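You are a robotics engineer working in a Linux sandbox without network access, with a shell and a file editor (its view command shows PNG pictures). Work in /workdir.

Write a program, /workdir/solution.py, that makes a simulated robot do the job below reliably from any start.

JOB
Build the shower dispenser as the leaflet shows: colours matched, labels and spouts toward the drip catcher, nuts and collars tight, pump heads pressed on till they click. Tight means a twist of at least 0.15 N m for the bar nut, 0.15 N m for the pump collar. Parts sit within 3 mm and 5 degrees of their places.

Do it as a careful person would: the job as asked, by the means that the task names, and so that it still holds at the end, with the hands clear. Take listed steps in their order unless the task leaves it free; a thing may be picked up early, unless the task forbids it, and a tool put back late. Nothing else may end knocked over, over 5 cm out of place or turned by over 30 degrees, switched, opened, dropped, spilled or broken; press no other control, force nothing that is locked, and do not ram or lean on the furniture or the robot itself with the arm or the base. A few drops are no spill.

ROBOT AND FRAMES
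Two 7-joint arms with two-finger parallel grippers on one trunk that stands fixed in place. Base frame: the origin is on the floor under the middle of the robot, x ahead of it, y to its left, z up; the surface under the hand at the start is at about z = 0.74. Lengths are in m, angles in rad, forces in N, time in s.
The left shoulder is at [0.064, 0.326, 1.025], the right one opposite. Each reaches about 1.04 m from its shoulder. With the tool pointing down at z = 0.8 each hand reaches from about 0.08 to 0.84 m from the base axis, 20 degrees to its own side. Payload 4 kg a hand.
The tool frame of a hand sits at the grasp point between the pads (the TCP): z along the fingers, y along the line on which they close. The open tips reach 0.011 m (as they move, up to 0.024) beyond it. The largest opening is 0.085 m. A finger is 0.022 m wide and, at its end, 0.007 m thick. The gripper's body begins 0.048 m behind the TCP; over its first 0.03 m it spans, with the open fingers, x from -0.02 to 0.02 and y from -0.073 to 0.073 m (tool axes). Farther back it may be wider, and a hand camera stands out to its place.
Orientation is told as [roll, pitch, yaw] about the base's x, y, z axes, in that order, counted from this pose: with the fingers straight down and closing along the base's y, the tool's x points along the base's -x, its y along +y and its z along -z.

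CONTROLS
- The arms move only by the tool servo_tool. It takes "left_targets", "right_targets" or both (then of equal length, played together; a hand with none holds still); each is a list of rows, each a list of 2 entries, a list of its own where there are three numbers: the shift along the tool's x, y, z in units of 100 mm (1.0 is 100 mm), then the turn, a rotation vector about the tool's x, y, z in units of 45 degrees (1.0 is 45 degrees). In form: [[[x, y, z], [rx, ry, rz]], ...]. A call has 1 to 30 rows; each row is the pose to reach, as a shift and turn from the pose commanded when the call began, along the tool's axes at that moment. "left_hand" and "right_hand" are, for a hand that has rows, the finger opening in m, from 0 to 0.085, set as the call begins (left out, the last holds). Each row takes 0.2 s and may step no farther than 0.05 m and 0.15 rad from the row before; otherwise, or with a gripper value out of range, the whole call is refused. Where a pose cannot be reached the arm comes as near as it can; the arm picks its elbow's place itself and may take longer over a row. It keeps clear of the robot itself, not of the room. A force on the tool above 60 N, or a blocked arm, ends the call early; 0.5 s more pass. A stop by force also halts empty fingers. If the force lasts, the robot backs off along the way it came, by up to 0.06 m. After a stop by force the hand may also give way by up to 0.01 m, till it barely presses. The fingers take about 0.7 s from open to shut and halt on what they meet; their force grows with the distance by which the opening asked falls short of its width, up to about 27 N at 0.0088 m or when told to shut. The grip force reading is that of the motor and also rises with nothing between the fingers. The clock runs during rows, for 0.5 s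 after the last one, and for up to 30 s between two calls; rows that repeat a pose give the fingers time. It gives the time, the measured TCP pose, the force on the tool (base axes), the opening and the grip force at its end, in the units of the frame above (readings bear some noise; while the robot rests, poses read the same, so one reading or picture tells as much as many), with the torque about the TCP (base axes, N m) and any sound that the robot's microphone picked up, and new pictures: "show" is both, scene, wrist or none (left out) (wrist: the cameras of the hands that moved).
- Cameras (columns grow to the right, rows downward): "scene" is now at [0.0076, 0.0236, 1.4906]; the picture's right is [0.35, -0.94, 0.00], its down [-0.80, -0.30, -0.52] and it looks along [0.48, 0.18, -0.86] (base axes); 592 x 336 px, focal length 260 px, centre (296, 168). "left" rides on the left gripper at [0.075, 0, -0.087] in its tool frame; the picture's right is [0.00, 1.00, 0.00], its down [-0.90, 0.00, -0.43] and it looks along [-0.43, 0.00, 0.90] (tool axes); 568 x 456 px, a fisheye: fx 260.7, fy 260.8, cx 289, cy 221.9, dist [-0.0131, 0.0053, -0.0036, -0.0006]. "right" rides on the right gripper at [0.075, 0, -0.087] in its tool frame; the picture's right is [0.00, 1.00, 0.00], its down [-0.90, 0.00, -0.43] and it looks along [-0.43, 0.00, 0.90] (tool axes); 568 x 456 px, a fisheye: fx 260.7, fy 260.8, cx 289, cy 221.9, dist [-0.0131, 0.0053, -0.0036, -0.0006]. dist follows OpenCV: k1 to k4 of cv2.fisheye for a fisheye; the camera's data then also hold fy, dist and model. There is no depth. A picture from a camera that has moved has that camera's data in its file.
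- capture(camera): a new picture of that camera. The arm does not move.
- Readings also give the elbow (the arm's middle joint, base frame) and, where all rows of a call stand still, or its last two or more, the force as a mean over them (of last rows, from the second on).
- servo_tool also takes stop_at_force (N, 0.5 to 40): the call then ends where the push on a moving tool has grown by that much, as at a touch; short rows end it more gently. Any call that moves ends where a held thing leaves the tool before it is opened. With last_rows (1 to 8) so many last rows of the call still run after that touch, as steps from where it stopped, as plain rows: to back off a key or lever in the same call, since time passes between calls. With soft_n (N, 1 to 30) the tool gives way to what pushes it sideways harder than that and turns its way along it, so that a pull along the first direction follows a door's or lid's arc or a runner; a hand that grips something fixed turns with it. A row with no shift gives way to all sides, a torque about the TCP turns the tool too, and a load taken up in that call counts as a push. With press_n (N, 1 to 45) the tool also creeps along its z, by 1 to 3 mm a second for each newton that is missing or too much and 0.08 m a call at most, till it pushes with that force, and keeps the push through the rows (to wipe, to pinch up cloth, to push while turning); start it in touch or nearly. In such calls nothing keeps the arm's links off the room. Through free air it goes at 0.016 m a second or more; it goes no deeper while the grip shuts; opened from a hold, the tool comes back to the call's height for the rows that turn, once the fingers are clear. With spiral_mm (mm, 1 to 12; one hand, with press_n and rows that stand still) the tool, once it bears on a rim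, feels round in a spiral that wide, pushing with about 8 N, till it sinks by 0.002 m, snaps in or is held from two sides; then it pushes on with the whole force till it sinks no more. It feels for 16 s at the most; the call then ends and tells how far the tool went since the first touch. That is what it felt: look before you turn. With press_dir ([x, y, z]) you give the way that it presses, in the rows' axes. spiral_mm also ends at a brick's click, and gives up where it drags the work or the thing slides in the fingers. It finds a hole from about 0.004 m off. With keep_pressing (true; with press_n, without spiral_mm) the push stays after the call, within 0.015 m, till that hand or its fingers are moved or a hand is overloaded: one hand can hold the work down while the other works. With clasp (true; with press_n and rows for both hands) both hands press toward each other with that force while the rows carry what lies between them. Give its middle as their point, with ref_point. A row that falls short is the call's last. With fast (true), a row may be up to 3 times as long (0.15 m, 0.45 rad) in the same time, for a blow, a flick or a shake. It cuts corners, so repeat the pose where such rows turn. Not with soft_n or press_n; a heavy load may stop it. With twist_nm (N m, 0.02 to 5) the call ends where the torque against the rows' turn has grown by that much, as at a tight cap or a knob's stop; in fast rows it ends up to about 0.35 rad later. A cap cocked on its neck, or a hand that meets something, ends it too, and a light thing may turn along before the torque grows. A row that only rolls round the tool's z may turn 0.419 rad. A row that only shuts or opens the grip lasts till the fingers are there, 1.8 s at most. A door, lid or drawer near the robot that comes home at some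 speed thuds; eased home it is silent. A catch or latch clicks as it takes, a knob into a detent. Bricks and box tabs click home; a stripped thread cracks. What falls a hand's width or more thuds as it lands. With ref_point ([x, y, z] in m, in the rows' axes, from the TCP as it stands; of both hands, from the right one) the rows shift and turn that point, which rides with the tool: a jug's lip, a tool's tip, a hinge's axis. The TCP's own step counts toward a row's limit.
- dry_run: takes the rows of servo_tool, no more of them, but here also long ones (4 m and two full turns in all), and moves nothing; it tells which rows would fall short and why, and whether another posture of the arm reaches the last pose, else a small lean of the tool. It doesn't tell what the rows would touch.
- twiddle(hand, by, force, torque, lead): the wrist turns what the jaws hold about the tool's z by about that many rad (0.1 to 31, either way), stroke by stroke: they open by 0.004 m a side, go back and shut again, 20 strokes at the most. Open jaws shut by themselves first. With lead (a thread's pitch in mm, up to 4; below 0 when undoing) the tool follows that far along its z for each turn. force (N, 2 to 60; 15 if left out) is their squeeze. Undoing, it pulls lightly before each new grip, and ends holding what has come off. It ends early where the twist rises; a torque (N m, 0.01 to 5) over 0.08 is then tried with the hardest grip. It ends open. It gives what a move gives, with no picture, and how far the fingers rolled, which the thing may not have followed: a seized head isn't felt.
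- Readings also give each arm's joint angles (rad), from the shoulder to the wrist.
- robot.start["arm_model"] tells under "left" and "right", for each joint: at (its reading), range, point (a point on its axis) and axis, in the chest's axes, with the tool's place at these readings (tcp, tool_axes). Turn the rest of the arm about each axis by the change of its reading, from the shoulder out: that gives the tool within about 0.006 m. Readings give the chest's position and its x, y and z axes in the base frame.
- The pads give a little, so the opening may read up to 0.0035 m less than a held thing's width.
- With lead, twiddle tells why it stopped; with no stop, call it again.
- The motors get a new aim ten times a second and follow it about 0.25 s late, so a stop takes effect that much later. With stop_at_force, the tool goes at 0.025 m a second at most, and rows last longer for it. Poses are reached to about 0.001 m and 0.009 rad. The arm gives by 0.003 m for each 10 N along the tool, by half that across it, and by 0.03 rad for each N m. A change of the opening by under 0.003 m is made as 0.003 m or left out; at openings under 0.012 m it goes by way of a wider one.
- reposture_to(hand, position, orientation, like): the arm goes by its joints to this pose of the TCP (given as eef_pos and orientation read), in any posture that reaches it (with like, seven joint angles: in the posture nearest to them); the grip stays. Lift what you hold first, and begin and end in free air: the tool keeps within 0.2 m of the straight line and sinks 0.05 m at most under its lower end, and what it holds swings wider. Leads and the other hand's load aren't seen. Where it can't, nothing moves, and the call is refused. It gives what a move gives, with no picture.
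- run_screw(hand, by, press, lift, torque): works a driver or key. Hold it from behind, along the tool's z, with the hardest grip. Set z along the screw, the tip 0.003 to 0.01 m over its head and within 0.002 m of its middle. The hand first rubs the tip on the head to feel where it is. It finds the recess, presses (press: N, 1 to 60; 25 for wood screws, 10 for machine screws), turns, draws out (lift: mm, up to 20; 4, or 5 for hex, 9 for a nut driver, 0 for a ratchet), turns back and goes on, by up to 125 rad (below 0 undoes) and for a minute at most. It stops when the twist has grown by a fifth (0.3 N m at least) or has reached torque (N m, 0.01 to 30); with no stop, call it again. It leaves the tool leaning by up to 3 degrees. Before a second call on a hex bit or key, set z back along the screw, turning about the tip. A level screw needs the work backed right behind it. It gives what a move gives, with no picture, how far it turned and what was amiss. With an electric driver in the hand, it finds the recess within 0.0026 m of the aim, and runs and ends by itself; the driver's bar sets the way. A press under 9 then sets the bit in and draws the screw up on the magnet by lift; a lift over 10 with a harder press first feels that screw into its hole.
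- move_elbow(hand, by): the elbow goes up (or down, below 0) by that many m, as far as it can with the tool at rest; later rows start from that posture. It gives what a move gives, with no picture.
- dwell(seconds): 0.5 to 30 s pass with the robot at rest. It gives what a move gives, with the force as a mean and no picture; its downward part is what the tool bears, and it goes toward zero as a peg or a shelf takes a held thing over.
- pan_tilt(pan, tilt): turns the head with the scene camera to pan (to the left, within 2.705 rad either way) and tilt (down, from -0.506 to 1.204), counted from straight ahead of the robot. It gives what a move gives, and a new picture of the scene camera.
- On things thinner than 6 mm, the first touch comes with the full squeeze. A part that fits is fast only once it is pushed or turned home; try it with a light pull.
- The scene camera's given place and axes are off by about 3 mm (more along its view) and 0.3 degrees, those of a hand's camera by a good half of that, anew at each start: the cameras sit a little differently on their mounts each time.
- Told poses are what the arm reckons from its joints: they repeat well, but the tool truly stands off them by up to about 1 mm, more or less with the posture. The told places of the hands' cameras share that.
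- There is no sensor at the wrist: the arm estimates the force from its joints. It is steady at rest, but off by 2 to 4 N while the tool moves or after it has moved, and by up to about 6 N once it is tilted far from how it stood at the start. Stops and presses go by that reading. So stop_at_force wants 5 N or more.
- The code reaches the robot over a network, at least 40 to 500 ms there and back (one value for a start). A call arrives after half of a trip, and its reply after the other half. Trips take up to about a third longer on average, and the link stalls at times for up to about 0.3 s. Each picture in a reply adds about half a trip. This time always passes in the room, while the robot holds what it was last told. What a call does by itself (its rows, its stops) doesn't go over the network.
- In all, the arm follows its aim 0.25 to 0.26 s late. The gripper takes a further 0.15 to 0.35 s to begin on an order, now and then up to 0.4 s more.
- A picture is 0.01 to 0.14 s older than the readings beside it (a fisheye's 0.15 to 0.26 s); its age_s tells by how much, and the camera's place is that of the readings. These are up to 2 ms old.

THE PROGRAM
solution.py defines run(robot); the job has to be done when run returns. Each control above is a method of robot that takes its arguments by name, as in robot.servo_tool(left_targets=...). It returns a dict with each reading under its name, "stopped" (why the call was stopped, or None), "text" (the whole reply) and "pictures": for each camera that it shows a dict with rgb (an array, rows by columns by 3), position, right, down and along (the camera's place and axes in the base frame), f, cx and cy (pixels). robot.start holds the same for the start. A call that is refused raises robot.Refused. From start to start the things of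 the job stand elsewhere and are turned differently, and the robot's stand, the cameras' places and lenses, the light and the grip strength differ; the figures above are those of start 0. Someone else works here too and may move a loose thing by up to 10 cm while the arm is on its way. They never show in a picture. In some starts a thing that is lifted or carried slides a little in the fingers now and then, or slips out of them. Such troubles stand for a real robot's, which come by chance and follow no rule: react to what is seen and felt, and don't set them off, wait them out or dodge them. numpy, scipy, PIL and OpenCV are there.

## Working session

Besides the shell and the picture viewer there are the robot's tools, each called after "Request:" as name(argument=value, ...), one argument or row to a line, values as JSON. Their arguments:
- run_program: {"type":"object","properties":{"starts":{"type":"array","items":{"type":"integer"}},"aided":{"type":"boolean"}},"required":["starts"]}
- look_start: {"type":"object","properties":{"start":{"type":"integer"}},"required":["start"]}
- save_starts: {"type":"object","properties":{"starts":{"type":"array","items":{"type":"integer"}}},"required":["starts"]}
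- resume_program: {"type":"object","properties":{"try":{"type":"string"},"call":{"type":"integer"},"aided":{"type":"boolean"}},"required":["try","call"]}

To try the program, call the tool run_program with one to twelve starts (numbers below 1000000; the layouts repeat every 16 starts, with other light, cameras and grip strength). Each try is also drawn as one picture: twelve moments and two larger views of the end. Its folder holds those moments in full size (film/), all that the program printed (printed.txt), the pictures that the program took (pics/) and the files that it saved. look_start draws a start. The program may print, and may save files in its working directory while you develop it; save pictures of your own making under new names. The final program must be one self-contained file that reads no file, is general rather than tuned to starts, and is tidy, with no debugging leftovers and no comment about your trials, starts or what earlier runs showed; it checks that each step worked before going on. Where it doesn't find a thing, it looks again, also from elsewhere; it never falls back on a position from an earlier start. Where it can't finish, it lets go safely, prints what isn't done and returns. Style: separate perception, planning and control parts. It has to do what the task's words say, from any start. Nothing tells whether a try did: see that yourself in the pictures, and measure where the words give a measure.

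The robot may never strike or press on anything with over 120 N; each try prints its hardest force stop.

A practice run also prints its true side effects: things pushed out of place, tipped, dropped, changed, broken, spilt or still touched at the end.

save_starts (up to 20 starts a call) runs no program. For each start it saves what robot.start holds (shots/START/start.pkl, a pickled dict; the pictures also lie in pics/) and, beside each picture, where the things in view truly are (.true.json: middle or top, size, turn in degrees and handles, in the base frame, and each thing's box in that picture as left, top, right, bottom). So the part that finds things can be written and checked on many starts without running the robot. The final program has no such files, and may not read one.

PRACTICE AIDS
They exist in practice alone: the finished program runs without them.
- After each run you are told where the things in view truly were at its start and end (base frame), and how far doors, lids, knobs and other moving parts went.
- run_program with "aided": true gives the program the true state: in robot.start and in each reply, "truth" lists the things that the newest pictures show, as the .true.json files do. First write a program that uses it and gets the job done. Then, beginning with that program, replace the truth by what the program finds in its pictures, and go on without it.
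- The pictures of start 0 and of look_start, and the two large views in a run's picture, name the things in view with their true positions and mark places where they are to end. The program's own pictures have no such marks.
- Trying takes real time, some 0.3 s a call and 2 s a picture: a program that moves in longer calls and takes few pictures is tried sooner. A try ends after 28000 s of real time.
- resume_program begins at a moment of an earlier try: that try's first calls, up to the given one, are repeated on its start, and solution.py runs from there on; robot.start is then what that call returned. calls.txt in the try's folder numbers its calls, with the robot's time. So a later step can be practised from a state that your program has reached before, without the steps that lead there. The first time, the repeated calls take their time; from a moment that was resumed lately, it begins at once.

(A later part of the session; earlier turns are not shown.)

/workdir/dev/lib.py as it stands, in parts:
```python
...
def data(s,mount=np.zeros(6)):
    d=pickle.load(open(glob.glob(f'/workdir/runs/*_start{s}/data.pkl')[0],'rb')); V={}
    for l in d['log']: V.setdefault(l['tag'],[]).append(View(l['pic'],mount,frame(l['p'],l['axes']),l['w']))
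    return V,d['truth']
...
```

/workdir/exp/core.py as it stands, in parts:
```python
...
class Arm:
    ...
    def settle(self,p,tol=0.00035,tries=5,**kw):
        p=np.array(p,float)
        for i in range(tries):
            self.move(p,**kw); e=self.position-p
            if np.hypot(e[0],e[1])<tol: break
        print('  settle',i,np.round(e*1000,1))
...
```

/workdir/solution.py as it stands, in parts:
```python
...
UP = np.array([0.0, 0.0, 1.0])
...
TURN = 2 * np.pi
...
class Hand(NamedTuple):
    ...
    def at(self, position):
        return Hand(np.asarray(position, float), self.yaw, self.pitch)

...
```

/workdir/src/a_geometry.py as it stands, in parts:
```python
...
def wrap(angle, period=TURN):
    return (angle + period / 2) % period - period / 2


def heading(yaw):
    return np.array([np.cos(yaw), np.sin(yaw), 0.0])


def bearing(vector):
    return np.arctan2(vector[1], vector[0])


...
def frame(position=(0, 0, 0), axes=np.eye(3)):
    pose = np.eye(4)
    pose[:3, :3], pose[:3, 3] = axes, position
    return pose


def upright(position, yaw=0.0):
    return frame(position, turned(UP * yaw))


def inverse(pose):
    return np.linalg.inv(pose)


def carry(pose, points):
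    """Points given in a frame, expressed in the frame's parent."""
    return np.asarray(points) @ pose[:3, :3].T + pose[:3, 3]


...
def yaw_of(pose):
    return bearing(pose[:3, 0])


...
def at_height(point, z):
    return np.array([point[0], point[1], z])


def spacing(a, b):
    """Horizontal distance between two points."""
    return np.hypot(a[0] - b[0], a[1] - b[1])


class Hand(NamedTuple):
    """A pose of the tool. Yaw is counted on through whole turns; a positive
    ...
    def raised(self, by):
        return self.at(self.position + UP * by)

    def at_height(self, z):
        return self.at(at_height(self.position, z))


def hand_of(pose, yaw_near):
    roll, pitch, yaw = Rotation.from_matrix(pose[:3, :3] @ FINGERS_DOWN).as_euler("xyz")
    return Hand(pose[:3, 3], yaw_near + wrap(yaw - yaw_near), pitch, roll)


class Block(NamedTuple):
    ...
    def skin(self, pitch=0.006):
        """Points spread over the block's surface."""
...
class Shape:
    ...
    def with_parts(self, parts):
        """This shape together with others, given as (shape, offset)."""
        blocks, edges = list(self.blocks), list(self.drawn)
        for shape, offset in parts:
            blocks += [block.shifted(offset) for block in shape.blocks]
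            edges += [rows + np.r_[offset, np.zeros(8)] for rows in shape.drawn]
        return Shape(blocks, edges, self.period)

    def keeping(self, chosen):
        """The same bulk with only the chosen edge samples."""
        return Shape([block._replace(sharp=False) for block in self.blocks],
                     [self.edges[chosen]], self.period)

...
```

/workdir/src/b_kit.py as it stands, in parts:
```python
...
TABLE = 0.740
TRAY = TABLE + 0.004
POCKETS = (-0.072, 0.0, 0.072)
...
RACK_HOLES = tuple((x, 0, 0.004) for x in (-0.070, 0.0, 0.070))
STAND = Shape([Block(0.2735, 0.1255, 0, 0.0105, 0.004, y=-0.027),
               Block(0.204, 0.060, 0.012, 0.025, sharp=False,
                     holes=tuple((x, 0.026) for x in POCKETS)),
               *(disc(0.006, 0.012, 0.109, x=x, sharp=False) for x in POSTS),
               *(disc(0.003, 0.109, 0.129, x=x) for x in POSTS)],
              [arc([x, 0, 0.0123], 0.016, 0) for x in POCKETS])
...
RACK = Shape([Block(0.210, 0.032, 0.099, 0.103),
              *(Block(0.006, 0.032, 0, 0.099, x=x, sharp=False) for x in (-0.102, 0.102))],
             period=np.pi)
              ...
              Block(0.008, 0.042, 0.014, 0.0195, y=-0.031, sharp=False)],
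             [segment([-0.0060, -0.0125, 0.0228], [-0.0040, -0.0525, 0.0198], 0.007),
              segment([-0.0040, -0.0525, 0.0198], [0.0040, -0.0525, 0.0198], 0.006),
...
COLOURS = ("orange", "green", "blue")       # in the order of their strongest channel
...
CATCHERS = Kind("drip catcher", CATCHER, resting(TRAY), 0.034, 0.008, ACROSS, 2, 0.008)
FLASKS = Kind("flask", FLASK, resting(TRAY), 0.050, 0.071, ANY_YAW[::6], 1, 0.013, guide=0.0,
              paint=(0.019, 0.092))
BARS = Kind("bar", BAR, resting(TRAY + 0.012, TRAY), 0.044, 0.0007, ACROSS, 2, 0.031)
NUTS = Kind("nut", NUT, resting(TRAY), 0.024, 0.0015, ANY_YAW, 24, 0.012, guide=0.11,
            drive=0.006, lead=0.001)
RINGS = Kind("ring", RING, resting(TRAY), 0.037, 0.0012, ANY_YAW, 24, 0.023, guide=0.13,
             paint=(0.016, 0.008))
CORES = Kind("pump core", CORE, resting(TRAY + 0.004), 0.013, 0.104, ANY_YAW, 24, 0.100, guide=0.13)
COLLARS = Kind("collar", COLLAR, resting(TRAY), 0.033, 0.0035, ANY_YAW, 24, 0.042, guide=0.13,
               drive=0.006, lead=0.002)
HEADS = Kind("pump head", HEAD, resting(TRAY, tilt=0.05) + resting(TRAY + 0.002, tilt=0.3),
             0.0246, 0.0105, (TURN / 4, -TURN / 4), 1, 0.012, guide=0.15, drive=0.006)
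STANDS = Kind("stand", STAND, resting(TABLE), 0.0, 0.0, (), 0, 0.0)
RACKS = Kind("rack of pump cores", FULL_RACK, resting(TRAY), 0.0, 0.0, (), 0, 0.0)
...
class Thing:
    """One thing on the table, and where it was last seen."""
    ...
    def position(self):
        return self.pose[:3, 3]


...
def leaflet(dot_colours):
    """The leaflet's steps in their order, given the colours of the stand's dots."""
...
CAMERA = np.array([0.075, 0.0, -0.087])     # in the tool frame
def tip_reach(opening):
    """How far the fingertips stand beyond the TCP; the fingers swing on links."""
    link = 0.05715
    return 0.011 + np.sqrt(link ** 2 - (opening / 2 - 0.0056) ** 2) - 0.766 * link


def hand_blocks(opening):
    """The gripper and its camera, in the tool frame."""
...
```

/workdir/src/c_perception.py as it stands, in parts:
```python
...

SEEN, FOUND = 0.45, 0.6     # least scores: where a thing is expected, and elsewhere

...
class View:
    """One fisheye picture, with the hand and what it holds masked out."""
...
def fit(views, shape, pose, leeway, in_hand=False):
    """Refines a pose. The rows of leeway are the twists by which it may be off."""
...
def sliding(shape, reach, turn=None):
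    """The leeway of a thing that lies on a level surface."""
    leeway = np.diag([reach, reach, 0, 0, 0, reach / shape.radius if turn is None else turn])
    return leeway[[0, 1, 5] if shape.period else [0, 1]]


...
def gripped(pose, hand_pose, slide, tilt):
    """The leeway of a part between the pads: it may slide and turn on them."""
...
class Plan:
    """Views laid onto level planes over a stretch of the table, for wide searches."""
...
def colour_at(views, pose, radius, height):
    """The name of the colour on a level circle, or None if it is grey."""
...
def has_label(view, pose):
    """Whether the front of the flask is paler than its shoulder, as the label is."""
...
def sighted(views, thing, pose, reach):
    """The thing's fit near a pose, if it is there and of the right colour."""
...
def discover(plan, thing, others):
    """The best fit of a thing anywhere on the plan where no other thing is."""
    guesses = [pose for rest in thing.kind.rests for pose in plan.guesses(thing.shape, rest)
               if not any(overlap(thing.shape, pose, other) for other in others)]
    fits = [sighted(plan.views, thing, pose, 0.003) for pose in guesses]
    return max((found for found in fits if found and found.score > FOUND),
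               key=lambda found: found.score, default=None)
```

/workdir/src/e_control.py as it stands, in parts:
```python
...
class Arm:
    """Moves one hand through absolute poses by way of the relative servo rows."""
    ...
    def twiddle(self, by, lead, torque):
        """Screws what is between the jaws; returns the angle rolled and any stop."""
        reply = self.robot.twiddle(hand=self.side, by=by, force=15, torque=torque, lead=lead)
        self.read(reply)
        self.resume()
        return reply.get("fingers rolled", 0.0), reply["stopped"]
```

View /tmp/a.png

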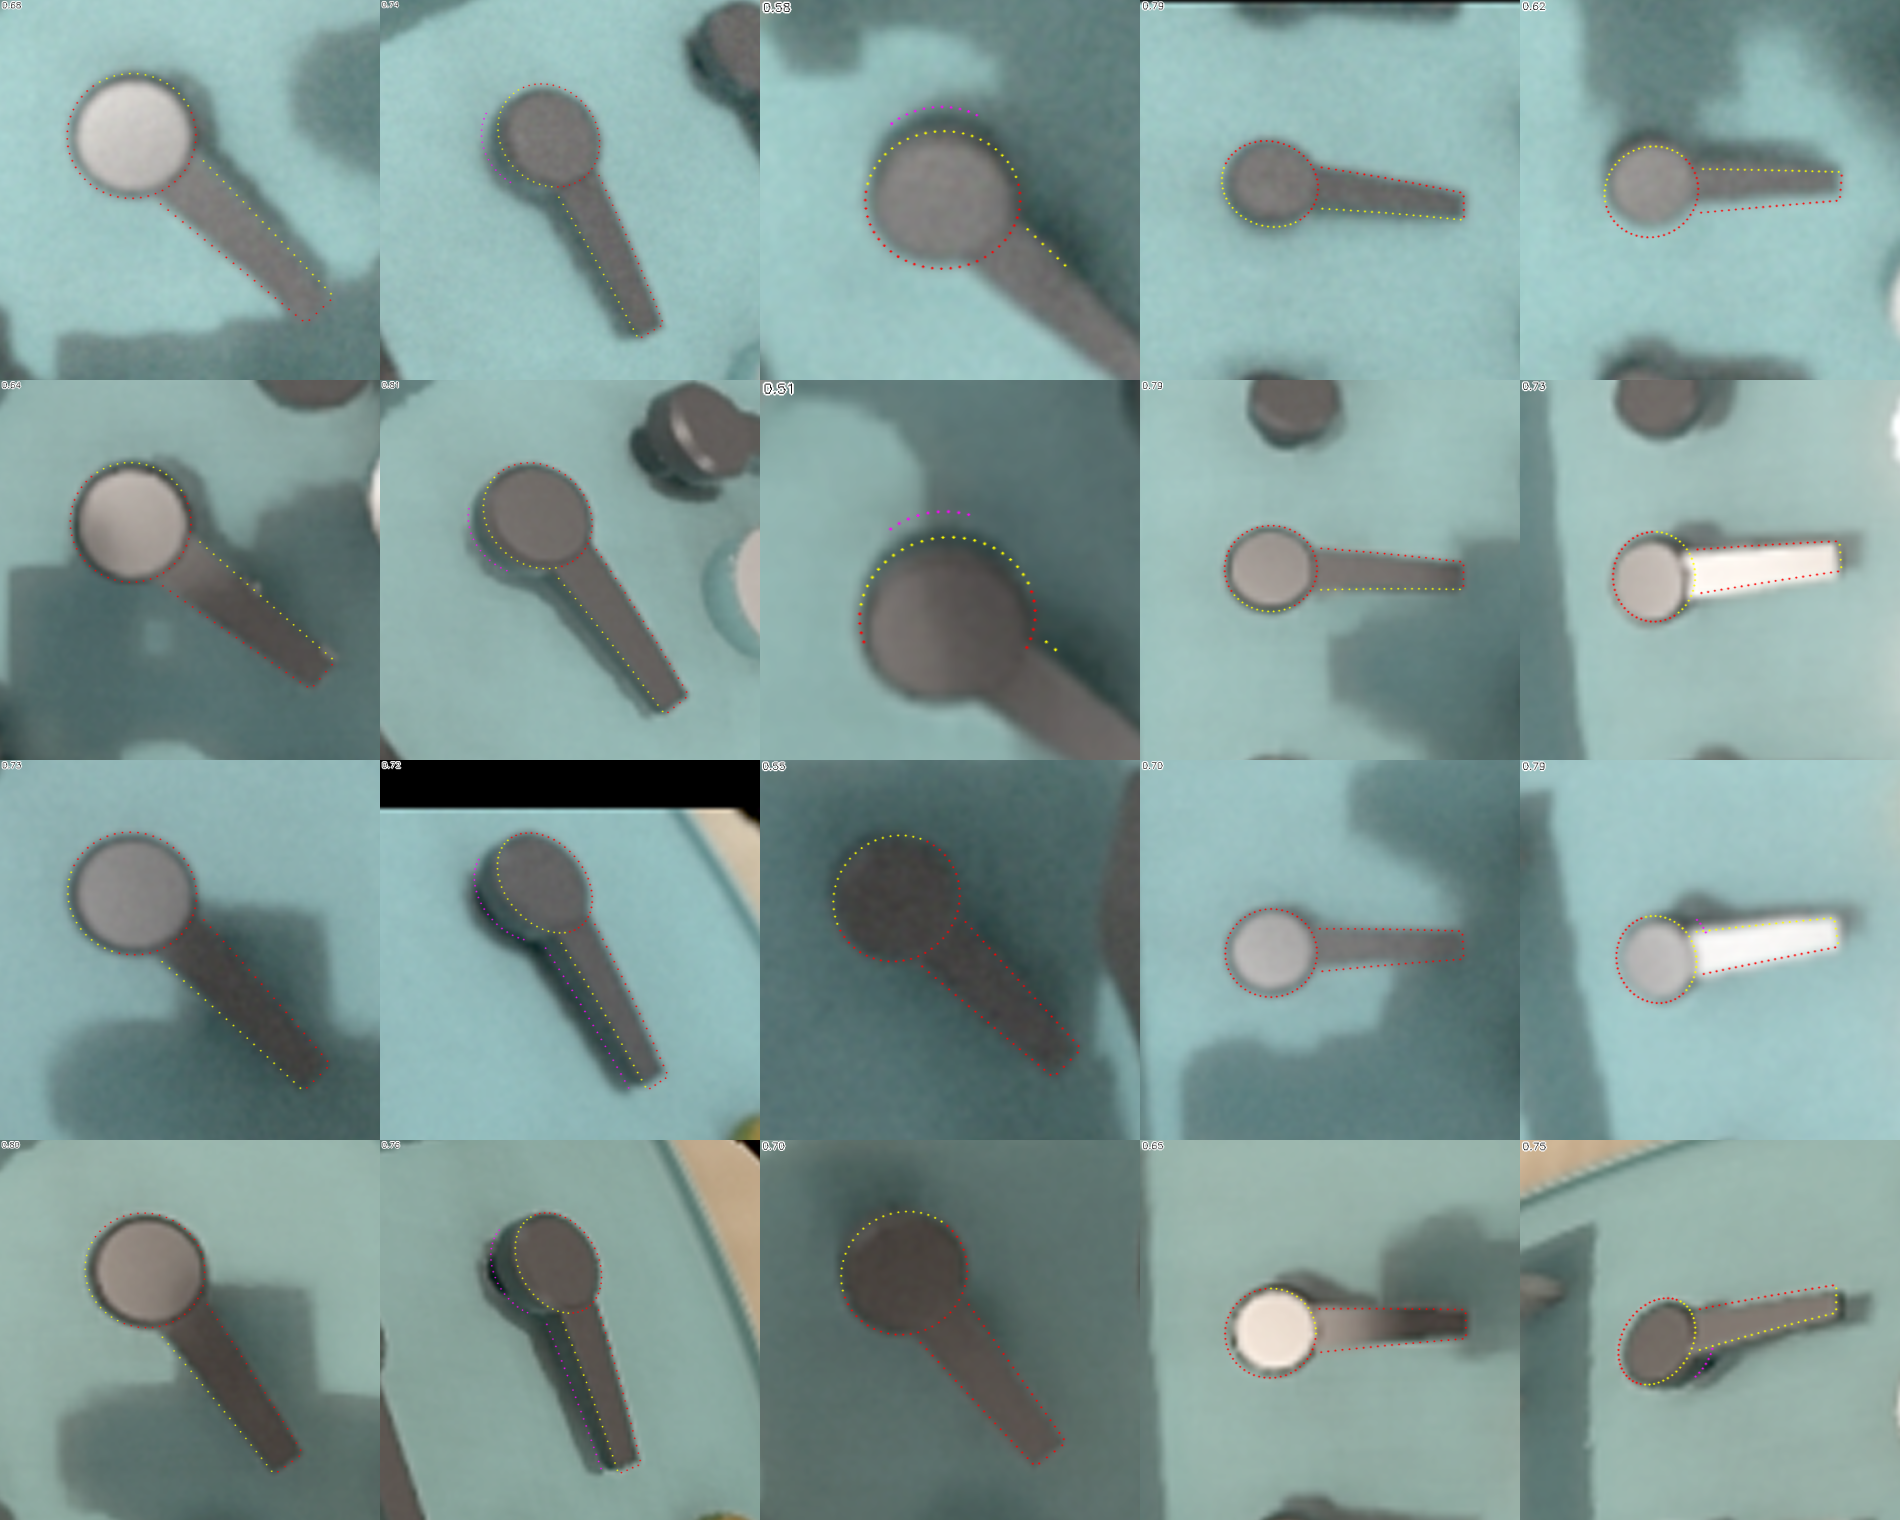

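```bash
cd /workdir && sed -i 's/-0.0525, 0.0198/-0.0518, 0.0198/g' src/b_kit.py && sed -i 's/SEEN, FOUND = 0.45, 0.6 /SEEN, FOUND = 0.45, 0.55/' src/c_perception.py && cat > src/d_planning.py <<'E'


# =============================================================================
# Planning: where the hand can be, and how to hold a part for its seat
# =============================================================================

TABLE_AREA = (0.15, -0.45), (0.85, 0.90)
OVER_LOOSE_THINGS = TABLE + 0.150       # nothing that may have been moved stands as high
GAP = 0.007                             # between an open finger and the part


class Load(NamedTuple):
    """A thing in the hand."""
    thing: Thing
    in_tool: np.ndarray
    taken_from: np.ndarray


class Reach:
    """The poses that the arm takes easily, with its elbow up."""

    UPPER_ARM, FOREARM, WRIST = 0.421, 0.314, 0.310

    def __init__(self, shoulder):
        self.shoulder = shoulder

    def middle_yaw(self, position):
        return bearing(position - self.shoulder) + np.pi

    def hand(self, pose):
        return hand_of(pose, self.middle_yaw(pose[:3, 3]))

    def allows(self, hand):
        fingers = hand.pose[:3, 2]
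        arm = hand.position - self.WRIST * fingers - self.shoulder
        length, out = np.linalg.norm(arm), np.hypot(*arm[:2])
        if not 0.27 < length < 0.712 or out < 0.12 or fingers[2] > -0.5:
            return False
        slope = np.arctan2(arm[2], out) - np.arccos(
            (self.FOREARM ** 2 + length ** 2 - self.UPPER_ARM ** 2) / (2 * self.FOREARM * length))
        return (np.cos(slope) * heading(bearing(arm)) + np.sin(slope) * UP) @ fingers > np.cos(1.95)

    def strain(self, hand):
        """Small for an upright hand with the wrist joint in the middle of its range."""
        return (abs(hand.yaw - self.middle_yaw(hand.position)) / np.pi) ** 4 + abs(hand.pitch)


@lru_cache(maxsize=None)
def hand_skin(opening):
    points = np.vstack([block.skin() for block in hand_blocks(opening)])
    return points[points[:, 2] > -0.175]


@lru_cache(maxsize=None)
def shape_skin(shape):
    return np.vstack([block.skin() for block in shape.blocks])


def bulk(opening, load=None):
    """Points over the hand and its load, in the tool frame."""
    points = hand_skin(round(opening, 3))
    return np.vstack([points, carry(load.in_tool, shape_skin(load.thing.shape))]) if load else points


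class Relief:
    """A height map of the known things, grown sideways by several margins."""

    CELL, MARGINS = 0.001, (0.002, 0.005, 0.009, 0.016)

    def __init__(self, things):
        self.low, high = np.array(TABLE_AREA)
        heights = np.full(np.rint((high - self.low) / self.CELL).astype(int)[::-1], TABLE, np.float32)
        outlines = [carry(thing.pose, block.corners()) for thing in things for block in thing.shape.blocks]
        for corners in sorted(outlines, key=lambda corners: corners[:, 2].max()):
            cv2.fillConvexPoly(heights, cv2.convexHull(self.cells(corners)), corners[:, 2].max())
        sizes = [1 + 2 * round(margin / self.CELL) for margin in self.MARGINS]
        self.maps = np.dstack([cv2.dilate(heights, cv2.getStructuringElement(cv2.MORPH_ELLIPSE, (n, n)))
                               for n in sizes])

    def cells(self, points):
        return np.rint((points[:, :2] - self.low) / self.CELL).astype(np.int32)

    def headroom(self, points, hand):
        """Per point of the tool frame and per margin, the height over what is below."""
        points = carry(hand.pose, points)
        x, y = np.clip(self.cells(points), 0, np.array(self.maps.shape[1::-1]) - 1).T
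        return points[:, 2:] - self.maps[y, x]

    def crowding(self, points, hand):
        """0 in the open, more near things, infinite where the hand would touch."""
        inside = (self.headroom(points, hand) < 0).sum(axis=0)
        return np.inf if inside[0] else np.sqrt(inside[1:]) @ (0.15, 0.05, 0.02)

    def clear_height(self, points, hand):
        """The lowest height of the TCP at which the hand is well clear here."""
        return hand.position[2] - self.headroom(points, hand)[:, -1].min() + 0.012

    def cruise_height(self, points, start, goal):
        """The lowest height of the TCP for a safe straight move between two places."""
        ends = np.array([np.r_[hand.position[:2], 0, hand[1:]] for hand in (start, goal)])
        count = 2 + int(np.abs(np.diff(ends, axis=0)) @ (100, 100, 0, 12, 12, 12))
        hands = [Hand(row[:3], *row[3:]) for row in np.linspace(*ends, count)]
        return max(max(self.clear_height(points, hand),
                       OVER_LOOSE_THINGS - carry(hand.pose, points)[:, 2].min()) for hand in hands)


def grip(kind, yaw, pitch):
    """The tool's pose in a part's frame. A leaning finger is set with its low
    corner near the part's axis, so that the pads cover as much as they can."""
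    axes = Hand(np.zeros(3), yaw, pitch).pose[:3, :3]
    off_middle = -0.006 * np.clip(pitch / 0.3, -1, 1)
    height = kind.tips + (0.011 - abs(off_middle)) * abs(np.sin(pitch))
    return frame(UP * height - axes @ (off_middle, 0, tip_reach(kind.span)), axes)


class Planner:
    """Chooses hand poses that are in reach and clear of the known things."""

    LEANS = (0.0, 0.15, 0.3, 0.45, 0.6, -0.15, -0.3, -0.45, -0.6)

    def __init__(self, reach, things):
        self.reach, self.relief = reach, Relief(things)

    def cost(self, hand, kind, load):
        """Of coming down to this pose for a part, or going up from it."""
        points = bulk(kind.span + 2 * GAP)
        lowest = carry(hand.pose @ load.in_tool, load.thing.shape.hull)[:, 2].min()
        lifted = hand.raised(max(OVER_LOOSE_THINGS - lowest, kind.entry + 0.03))
        if abs(hand.roll) > 0.12 or not (self.reach.allows(hand) and self.reach.allows(lifted)):
            return np.inf
        return self.reach.strain(hand) + self.relief.crowding(points, hand)

    def seating(self, load, seat):
        """The cheapest way round to set a load on its seat: (cost, its pose there)."""
        kind = load.thing.kind
        poses = [seat @ upright((0, 0, 0), k * TURN / kind.seatings) for k in range(kind.seatings)]
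        costs = [self.cost(self.reach.hand(pose @ inverse(load.in_tool)), kind, load) for pose in poses]
        return min(costs), poses[np.argmin(costs)]

    def grasp(self, thing, seat, shunned=()):
        """The best tool pose in the thing's frame for taking it to its seat, or None.
        Hands like the shunned ones have failed before."""
        options = []
        for yaw in thing.kind.grips:
            for lean in self.LEANS:
                load = Load(thing, inverse(grip(thing.kind, yaw, lean)), thing.pose)
                hand = self.reach.hand(thing.pose @ inverse(load.in_tool))
                likeness = sum(np.cos(hand.yaw - other.yaw) ** 2 for other in shunned)
                options.append((self.cost(hand, thing.kind, load) + 2 * abs(lean) + likeness, load))
        best, least = None, np.inf
        for cost, load in sorted(options, key=lambda option: option[0]):
            if cost >= least - 0.1:
                break
            cost += self.seating(load, seat)[0]
            if cost < least:
                best, least = inverse(load.in_tool), cost
        return best

    def vantage(self, hand, point, points, floor=None):
        """A pose, turned like the hand, with the camera over a point or as nearly as
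        the arm allows, and as low as is safe; None if there is none."""
        over = at_height(point, 0) - at_height(carry(hand.pose, CAMERA), 0)
        for share in (1.0, 0.6, 0.3, 0.0):
            there = hand.at(hand.position + share * over)
            lowest = (self.relief.cruise_height(points, there, there) if floor is None
                      else max(self.relief.clear_height(points, there), floor))
            for rise in (0.0, 0.03, 0.06):
                if self.reach.allows(there.at_height(lowest + rise)):
                    return there.at_height(lowest + rise)
        return None

    def overlook(self, point, points, floor=None, yaw=None):
        """A vantage over a point, leaning if the point is too far for an upright hand."""
        middle = self.reach.middle_yaw(point)
        yaw = middle if yaw is None else middle + wrap(yaw - middle)
        hands = [self.vantage(Hand(point, yaw, lean), point, points, floor) for lean in self.LEANS]
        return min((hand for hand in hands if hand), default=None,
                   key=lambda hand: abs(hand.pitch) + 10 * spacing(carry(hand.pose, CAMERA), point))


def survey_hands(shift):
    """Poses from which the camera sees the whole table, in a loop."""
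    places = [(0.36, y) for y in (0.72, 0.50, 0.28, 0.06, -0.16)]
    places += [(0.52, y) for y in (-0.08, 0.12, 0.32, 0.52, 0.72)]
    return [Hand(np.array([x + shift[0], y + shift[1], 1.02]), TURN / 4) for x, y in places]
E
cat > src/f_job.py <<'E'


# =============================================================================
# The job
# =============================================================================

TIGHTENING = 0.25       # N m
TOUCH = 6.0             # N, the lightest touch that the arm feels reliably


class Builder:
    """Keeps track of the things on the table and carries out the leaflet's steps."""

    def __init__(self, robot):
        self.robot = robot
        self.arm = Arm(robot, "left")
        self.reach = Reach(self.arm.shoulder)
        self.mount = np.zeros(6)
        self.stand, self.rack = Thing(STANDS), Thing(RACKS)
        self.loose = [Thing(BARS), Thing(CATCHERS),
                      *(Thing(kind, colour) for kind in (FLASKS, RINGS) for colour in COLOURS),
                      *(Thing(kind) for kind in [COLLARS] * 3 + [HEADS] * 3 + [NUTS] * 2)]
        self.load = None
        self.steps = leaflet(COLOURS)
        self.shunned = []

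    # ---- what is known

    def known(self, but=None):
        return [thing for thing in (self.stand, self.rack, *self.loose)
                if thing.pose is not None and thing is not but]

    def planner(self, but=None):
        return Planner(self.reach, self.known(but))

    def bulk(self):
        return bulk(self.arm.width, self.load)

    def seat(self, step):
        """The pose from which the step's part is screwed or pressed on, or where it ends."""
        return self.stand.pose @ frame(step.seat + UP * step.kind.drive)

    # ---- getting about

    def move(self, goal=None, **options):
        stopped = self.arm.move(goal, **options)
        self.check_load()
        if stopped:
            raise Setback(stopped)

    def check_load(self):
        if self.load and self.arm.width < self.load.thing.kind.span - 0.006:
            thing, pose = self.load.thing, self.arm.hand.pose @ self.load.in_tool
            self.load, thing.pose = None, upright(at_height(pose[:3, 3], TRAY))
            raise Setback(f"the {thing.kind.name} slipped out of the fingers")

    def lower(self, goal, force=TOUCH):
        """Feels its way to a goal; returns how far above it the hand was held up."""
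        left = self.arm.lower(goal, force)
        self.check_load()
        return left

    def travel(self, goal, **options):
        """Goes up, over and down to a goal."""
        if goal is None:
            raise Setback("the place is out of reach")
        here = self.arm.commanded
        held = self.load.thing if self.load else None
        points = np.vstack([self.bulk(), bulk(options.get("opening", self.arm.width))])
        cruise = self.planner(held).relief.cruise_height(points, here, goal)
        if here.position[2] < cruise - 0.003:
            self.move(here.at_height(cruise))
        if goal.position[2] >= cruise - 0.003:
            return self.move(goal, **options)
        self.move(goal.at_height(cruise), opening=options.pop("opening", None))
        if self.lower(goal) > 0.002:
            raise Setback("something is in the hand's way")
        if options:
            self.move(**options)

    # ---- looking

    def look(self, hand, near=False, **options):
        """The view from a pose; a near one is reached in a straight line."""
        (self.move if near else self.travel)(hand, hold=2, show="wrist", **options)
        pose = self.arm.hand.pose
        held = self.load and (self.load.thing.shape, pose @ self.load.in_tool)
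        return View(self.arm.reply["pictures"]["left"], self.mount, pose, self.arm.width, held)

    def take_stock(self, views, low, high, things):
        """Confirms the things where they were, or else finds them in the area."""
        for thing in things:
            found = thing.pose is not None and sighted(views, thing, thing.pose, 0.005)
            thing.pose = found.pose if found and found.score > FOUND else None
        plan = Plan(views, low, high)
        for thing in things:
            if thing.pose is None:
                found = discover(plan, thing, self.known())
                thing.pose = found.pose if found else None

    def survey(self, things):
        """Looks over the whole table, and again from elsewhere for what is missed."""
        for shift in ((0, 0), (-0.06, 0.08), (0.05, -0.06)):
            views = [self.look(hand) for hand in survey_hands(shift) if self.reach.allows(hand)]
            self.take_stock(views, *TABLE_AREA, things)
            things = [thing for thing in things if thing.pose is None]
            if not things:
                return
        raise Setback(f"the {things[0].kind.name} isn't to be seen")

    def find_again(self, thing):
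        """Looks for a thing round its last place, then everywhere."""
        if thing.pose is not None:
            centre, planner = thing.position, self.planner(self.load and self.load.thing)
            sideways = 0.07 * heading(self.reach.middle_yaw(centre) + TURN / 4)
            places = centre + sideways, centre - 0.05 * heading(self.reach.middle_yaw(centre)), centre - sideways
            hands = [planner.overlook(place, self.bulk(), floor=0.99) for place in places]
            span = 0.13 + thing.shape.radius
            self.take_stock([self.look(hand) for hand in hands if hand], centre - span, centre + span, [thing])
        if thing.pose is None:
            self.survey([thing])

    def calibrate(self):
        """Measures the camera's mount on the stand's dots, and reads their colours."""
        planner, centre, views = self.planner(), self.stand.position, []
        middle = self.reach.middle_yaw(centre)
        for side in (-1, 1):
            yaw = middle + wrap(yaw_of(self.stand.pose) + side * TURN / 4 - middle)
            for pitch, floor in ((0.0, 0.93), (0.0, 0.80), (0.45, 0.90)):
                hand = planner.vantage(Hand(centre, yaw, pitch), centre, bulk(0.02), floor)
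                if hand:
                    views.append(self.look(hand, opening=0.02))
        found = calibrate(views, self.stand.pose) if len(views) >= 4 else None
        if not found:
            self.find_again(self.stand)
            raise Setback("the stand's dots aren't clear")
        self.mount, self.stand.pose = found
        colours = [colour_at(views, self.stand.pose @ frame((x, 0, 0)), 0.010, 0.012) for x in POCKETS]
        if set(colours) != set(COLOURS):
            raise Setback("the colours of the stand's dots aren't clear")
        self.steps = leaflet(colours)

    def spot(self, thing):
        """A fresh view of a loose thing from above, wherever it now is."""
        for _ in range(3):
            if thing.pose is not None:
                aside = 0.04 * heading(self.reach.middle_yaw(thing.position) + TURN / 4)
                point = thing.position + aside * (thing.kind is CORES)
                opening = thing.kind.span + 2 * GAP
                view = self.look(self.planner().overlook(point, bulk(opening)), opening=opening)
                found = sighted([view], thing, thing.pose, 0.006)
                if found:
                    thing.pose = frame(at_height(found.pose[:3, 3], thing.position[2]), found.pose[:3, :3])
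                    return view
            self.find_again(thing)
        raise Setback(f"the {thing.kind.name} can't be made out")

    def find_label(self, flask):
        """Turns the flask's frame so that the label is its front."""
        faces = [flask.pose @ upright((0, 0, 0), k * TURN / 4) for k in range(4)]
        for pose in sorted(faces, key=lambda pose: -pose[:3, 1] @ (flask.position - self.arm.shoulder)):
            hand = self.planner().overlook(carry(pose, (0, -0.11, 0)), self.bulk(), yaw=yaw_of(pose) + TURN / 4)
            if hand and has_label(self.look(hand), pose):
                flask.pose = pose
                return
        raise Setback("no label shows on the flask")

    def look_at_seat(self, step, hover):
        """Two views of a seat, the second from the pose that hover() gives; the
        stand's pose is brought up to date. Returns the views."""
        for _ in range(3):
            aside = 0.06 * hover().pose[:3, 1] * (step.kind is BARS)
            planner = self.planner(self.load and self.load.thing)
            views = [self.look(planner.vantage(hover(), self.seat(step)[:3, 3] + aside, self.bulk()))]
            if self.follow_stand(views):
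                views.append(self.look(hover()))
                if self.follow_stand(views[1:]) and self.follow_stand(views, 0.001):
                    return views
            self.find_again(self.stand)
        raise Setback("the stand can't be made out")

    def follow_stand(self, views, reach=0.006):
        found = fit(views, self.stand.shape, self.stand.pose, sliding(STAND, reach))
        if found.score > FOUND:
            self.stand.pose = found.pose
        return found.score > FOUND

    def true_seat(self, step, views):
        """The seat, centred on what guides the part there."""
        seat, edges = self.seat(step), self.stand.shape.edges
        if step.kind.guide is None:
            return seat
        near = np.hypot(edges[:, 0] - step.seat[0], edges[:, 1] - step.seat[1]) < 0.0175
        guide = self.stand.shape.keeping(near & (edges[:, 2] > step.kind.guide))
        found = fit(views, guide, self.stand.pose, sliding(guide, 0.002)[:2])
        return found.pose @ inverse(self.stand.pose) @ seat if found.score > SEEN else seat

    def check_grip(self, view):
        """Measures how the load lies in the fingers."""
        shape, pose = self.load.thing.shape, view.hand_pose @ self.load.in_tool
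        found = fit([view], shape, pose, gripped(pose, view.hand_pose, 0.0005, 0.02), in_hand=True)
        free = fit([view], shape, pose, gripped(pose, view.hand_pose, 0.008, 0.2), in_hand=True)
        if free.score > found.score + 0.1:
            found = free
        if found.score > SEEN:
            self.load = self.load._replace(in_tool=inverse(view.hand_pose) @ found.pose)

    # ---- handling

    def pick(self, thing, step):
        kind = thing.kind
        view = self.spot(thing)
        if kind is FLASKS:
            self.find_label(thing)
        tool = self.planner(thing).grasp(thing, self.seat(step), self.shunned)
        if tool is None:
            raise Setback(f"there is no room to grasp the {kind.name}")
        hand = self.reach.hand(thing.pose @ tool)
        views = [view, self.look(hand.raised(thing.shape.top - kind.tips + 0.012))]
        found = sighted(views[1:], thing, thing.pose, 0.003) and sighted(views, thing, thing.pose, 0.003)
        if not found:
            raise Setback(f"the {kind.name} has moved")
        thing.pose = settled(views, thing, found.pose)
        hand = hand_of(thing.pose @ tool, hand.yaw)
        self.move(hand.at_height(self.arm.commanded.position[2]))
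        self.shunned.append(hand)
        if self.lower(hand) > 0.002:
            raise Setback(f"the fingers were held up beside the {kind.name}")
        self.move(opening=0.0, hold=4)
        if abs(self.arm.width - kind.span) > 0.003:
            self.let_go(kind)
            raise Setback(f"the fingers missed the {kind.name}")
        self.shunned.pop()
        self.load = Load(thing, between_pads(kind, inverse(self.arm.hand.pose) @ thing.pose), thing.pose)

    def let_go(self, kind):
        self.load = None
        self.move(opening=kind.span + 2 * GAP, hold=4)

    def place(self, step):
        """Sets the load on its seat and lets go."""
        kind, thing = step.kind, self.load.thing
        cost, pose = self.planner(thing).seating(self.load, self.seat(step))
        if np.isinf(cost):
            raise Setback("the seat can't be reached with this grip")
        way_round = inverse(self.seat(step)) @ pose

        def hand_for(seat):
            return self.reach.hand(seat @ way_round @ inverse(self.load.in_tool))

        def hover():
            hand = hand_for(self.seat(step))
            return hand.raised(max(kind.entry - kind.drive + 0.025, 0))

        views = self.look_at_seat(step, hover)
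        self.check_grip(views[-1])
        goal = hand_for(self.true_seat(step, views))
        self.arm.settle(goal.raised(kind.entry - kind.drive + 0.003))
        if self.insert(goal) > 0.0015:
            raise Setback(f"the {kind.name} doesn't go onto its seat")
        if kind is HEADS:
            self.clicked = self.arm.press_home(goal.raised(-kind.drive), 22)
        self.let_go(kind)
        self.loose.remove(thing)

    def insert(self, goal):
        """Lowers the load onto its seat, feeling round where it catches."""
        left = self.lower(goal.raised(-0.001)) - 0.001
        if left > 0.0015:
            self.arm.feel_round(8, 2.5)
            left = self.lower(self.arm.commanded.at_height(goal.position[2] - 0.001)) - 0.001
        return left

    def measure(self, step, raised=0.0):
        """Where the step's part is on the stand, if it is near its seat."""
        thing = Thing(step.kind)
        here = self.arm.commanded
        seat = self.stand.pose @ frame(step.seat + UP * raised)
        self.stand.shape, before = self.stand.shape.with_parts([(thing.shape, step.seat + UP * raised)]), self.stand.shape
        planner = self.planner()
        views = [self.look(here.at_height(planner.relief.cruise_height(self.bulk(), here, here) + 0.01), near=True)]
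        views.append(self.look(planner.vantage(here, seat[:3, 3], self.bulk())))
        self.follow_stand(views)
        self.stand.shape = before
        seat = self.stand.pose @ frame(step.seat + UP * raised)
        found = fit(views, thing.shape, seat, np.vstack([sliding(thing.shape, 0.003), [0, 0, 0.005, 0, 0, 0]]))
        return found.pose if found.score > SEEN else None

    def screw(self, step, pose):
        """Runs a nut or collar down its thread till it is tight."""
        kind = step.kind
        hand = Hand(carry(pose, grip(kind, 0, 0)[:3, 3]), self.reach.middle_yaw(pose[:3, 3]))
        self.travel(hand)
        for _ in range(6):
            if self.arm.twiddle(31, kind.lead * 1000, TIGHTENING):
                return
        raise Setback(f"the {kind.name} doesn't get tight")

    def install(self, step):
        if not self.load:
            options = [thing for thing in self.loose if thing.kind is step.kind and thing.colour == step.colour]
            self.pick(options[0], step)
        self.place(step)
        if step.kind.lead:
            pose = self.measure(step, step.kind.drive)
            self.screw(step, frame(at_height(pose[:3, 3], self.seat(step)[2, 3])))
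        self.measure(step)
        self.stand.shape = self.stand.shape.with_parts([(step.kind.shape, step.seat)])

    def get_ready(self):
        """Takes the right arm out of the way and finds everything."""
        right = Arm(self.robot, "right")
        right.move(right.hand.at_height(max(right.hand.position[2], 1.15)))
        right.move(right.hand.at((0.25, -0.58, 1.15)))
        self.arm.unwind()
        self.survey([self.stand, self.rack, *self.loose])
        self.rack.shape = RACK
        self.loose += [Thing(CORES, pose=self.rack.pose @ frame(hole)) for hole in RACK_HOLES]

    def build(self):
        self.get_ready()
        persist(self.calibrate)
        while self.steps:
            persist(self.install, self.steps[0])
            self.steps.pop(0)
            self.shunned.clear()

    def withdraw(self):
        self.arm.move(self.arm.commanded.at_height(1.02))


def persist(action, *arguments, tries=5):
    for left in reversed(range(tries)):
        try:
            return action(*arguments)
        except Setback as setback:
            if not left:
                raise
            print(f"Trying again: {setback}.")


def run(robot):
    builder = Builder(robot)
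    try:
        builder.build()
    except (Setback, robot.Refused) as trouble:
        print(f"Stopped: {trouble}. Not done: {', '.join(map(str, builder.steps))}.")
    builder.withdraw()
E
grep -h -i "twiddle" -A3 runs/012_start4/calls.txt | head -8 | cut -c1-300; grep -i -h "roll" runs/012_start4/printed.txt | head -4 | cut -c1-700
```

```text
99 189.7 s twiddle
100 190.9 s servo_tool
101 262.0 s twiddle
102 263.2 s servo_tool
103 285.1 s twiddle
104 286.3 s servo_tool
105 343.5 s twiddle
106 344.8 s servo_tool
twiddle p [0.4883 0.2853 0.8972] F [-2.3  0.3 -0.4] T [-0.07 -0.44  0.2 ] w 0.0488 gf 0.2 {'t': 521.3, 'fingers rolled': 6.283, 'strokes': 4}
    None | , tilt: [0.412, 0.956] | fingers rolled: 6.283 | strokes: 4
twiddle p [0.4882 0.2864 0.8952] F [-1.7  0.1 -0.4] T [ 0.06 -0.18  0.12] w 0.0488 gf 0.2 {'t': 556.1, 'fingers rolled': 6.283, 'strokes': 4}
    None | , tilt: [0.412, 0.956] | fingers rolled: 6.283 | strokes: 4
```

```bash
cd /workdir && df -h . | tail -1; ls runs/016_start16/pics | head -5; head -8 runs/016_start16/calls.txt; python3 - <<'E'
import pickle,cv2,numpy as np,glob
d=pickle.load(open('/workdir/runs/016_start16/data.pkl','rb')); f=sorted(glob.glob('/workdir/runs/016_start16/pics/*left.png'))
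print(len(f),len(d['log']),f[:3]); 
for g in f[:3]: print(np.abs(cv2.imread(g)[...,::-1].astype(int)-d['log'][0]['pic']['rgb']).max())
print({k:v for k,v in d['log'][0]['pic'].items() if k!='rgb'})
E
grep -v "^    T\|^, tilt" runs/014_start4/printed.txt | cut -c1-210 | sed -n 1,22p
```

```text
/dev/vda        252G  2.1G   80G   3% /
000_left.json
000_left.png
000_right.json
000_right.png
000_scene.json
1 1.0 s servo_tool
2 6.1 s servo_tool
3 9.6 s servo_tool
4 11.9 s servo_tool
5 14.2 s servo_tool
6 16.4 s servo_tool
7 18.7 s servo_tool
8 20.8 s servo_tool
29 28 ['/workdir/runs/016_start16/pics/000_left.png', '/workdir/runs/016_start16/pics/004_left.png', '/workdir/runs/016_start16/pics/005_left.png']
231
0
228
{'position': array([0.3594, 0.6449, 1.1071]), 'right': array([-1.    ,  0.0011,  0.0045]), 'down': array([0.0029, 0.9032, 0.4292]), 'along': array([-0.0037,  0.4292, -0.9032]), 'f': 260.7, 'cx': 289.0, 'cy': 221.9, 'fy': 260.8, 'dist': array([-0.0131,  0.0053, -0.0036, -0.0006]), 'model': 'fisheye', 'age_s': 0.223}
  STOP stopped in row 8 (left hand): the force on the tool changed by as much as was asked; the c
push p [0.4872 0.286  0.9363] F [-3.4 -1.8  1.1] T [ 0.17 -0.28  0.07] w 0.0248 gf 30.8 {'t': 652.8, 'stopped in row 8 (left hand)': "the force on the tool changed by as much as was asked; the commanded pose no
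12 floor 0.9017000000000001
stopped in row 8 (left hand): the force on the tool changed by as much as was asked; the commanded pose now lies on the row's line, as far along as the tool got
  STOP stopped in row 8 (left hand): the force on the tool changed by as much as was asked; the c
push p [0.4871 0.2855 0.9318] F [-3.  0.  1.] T [-0.07 -0.23  0.05] w 0.0248 gf 30.7 {'t': 656.4, 'heard': 'snap', 'stopped in row 8 (left hand)': "the force on the tool changed by as much as was asked; the com
18 floor 0.8972
heard: snap
stopped in row 8 (left hand): the force on the tool changed by as much as was asked; the commanded pose now lies on the row's line, as far along as the tool got
  STOP stopped in row 8 (left hand): the force on the tool changed by as much as was asked; the c
push p [0.4876 0.2853 0.9315] F [-3.7  0.7  0.7] T [-0.18 -0.4   0.07] w 0.0248 gf 30.2 {'t': 659.9, 'stopped in row 8 (left hand)': "the force on the tool changed by as much as was asked; the commanded pose no
24 floor 0.8969
stopped in row 8 (left hand): the force on the tool changed by as much as was asked; the commanded pose now lies on the row's line, as far along as the tool got
  STOP stopped in row 9 (left hand): the force on the tool changed by as much as was asked; the c
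push p [0.4883 0.2856 0.9299] F [-2.  -0.1  1.7] T [ 0.02 -0.25  0.13] w 0.0248 gf 31.1 {'t': 664.0, 'stopped in row 9 (left hand)': "the force on the tool changed by as much as was asked; the commanded pose no
30 floor 0.8953
stopped in row 9 (left hand): the force on the tool changed by as much as was asked; the commanded pose now lies on the row's line, as far along as the tool got
push p [0.4893 0.2852 0.9281] F [-6.2  1.6 27.7] T [ 0.16 -0.45  0.13] w 0.0244 gf 30.2 {'t': 667.6}
36 floor 0.8935000000000001
  circ [0.4881 0.2844 0.921 ] coarse d [0.67 0.17] r 11.29 q 0.58 s 0.79
```

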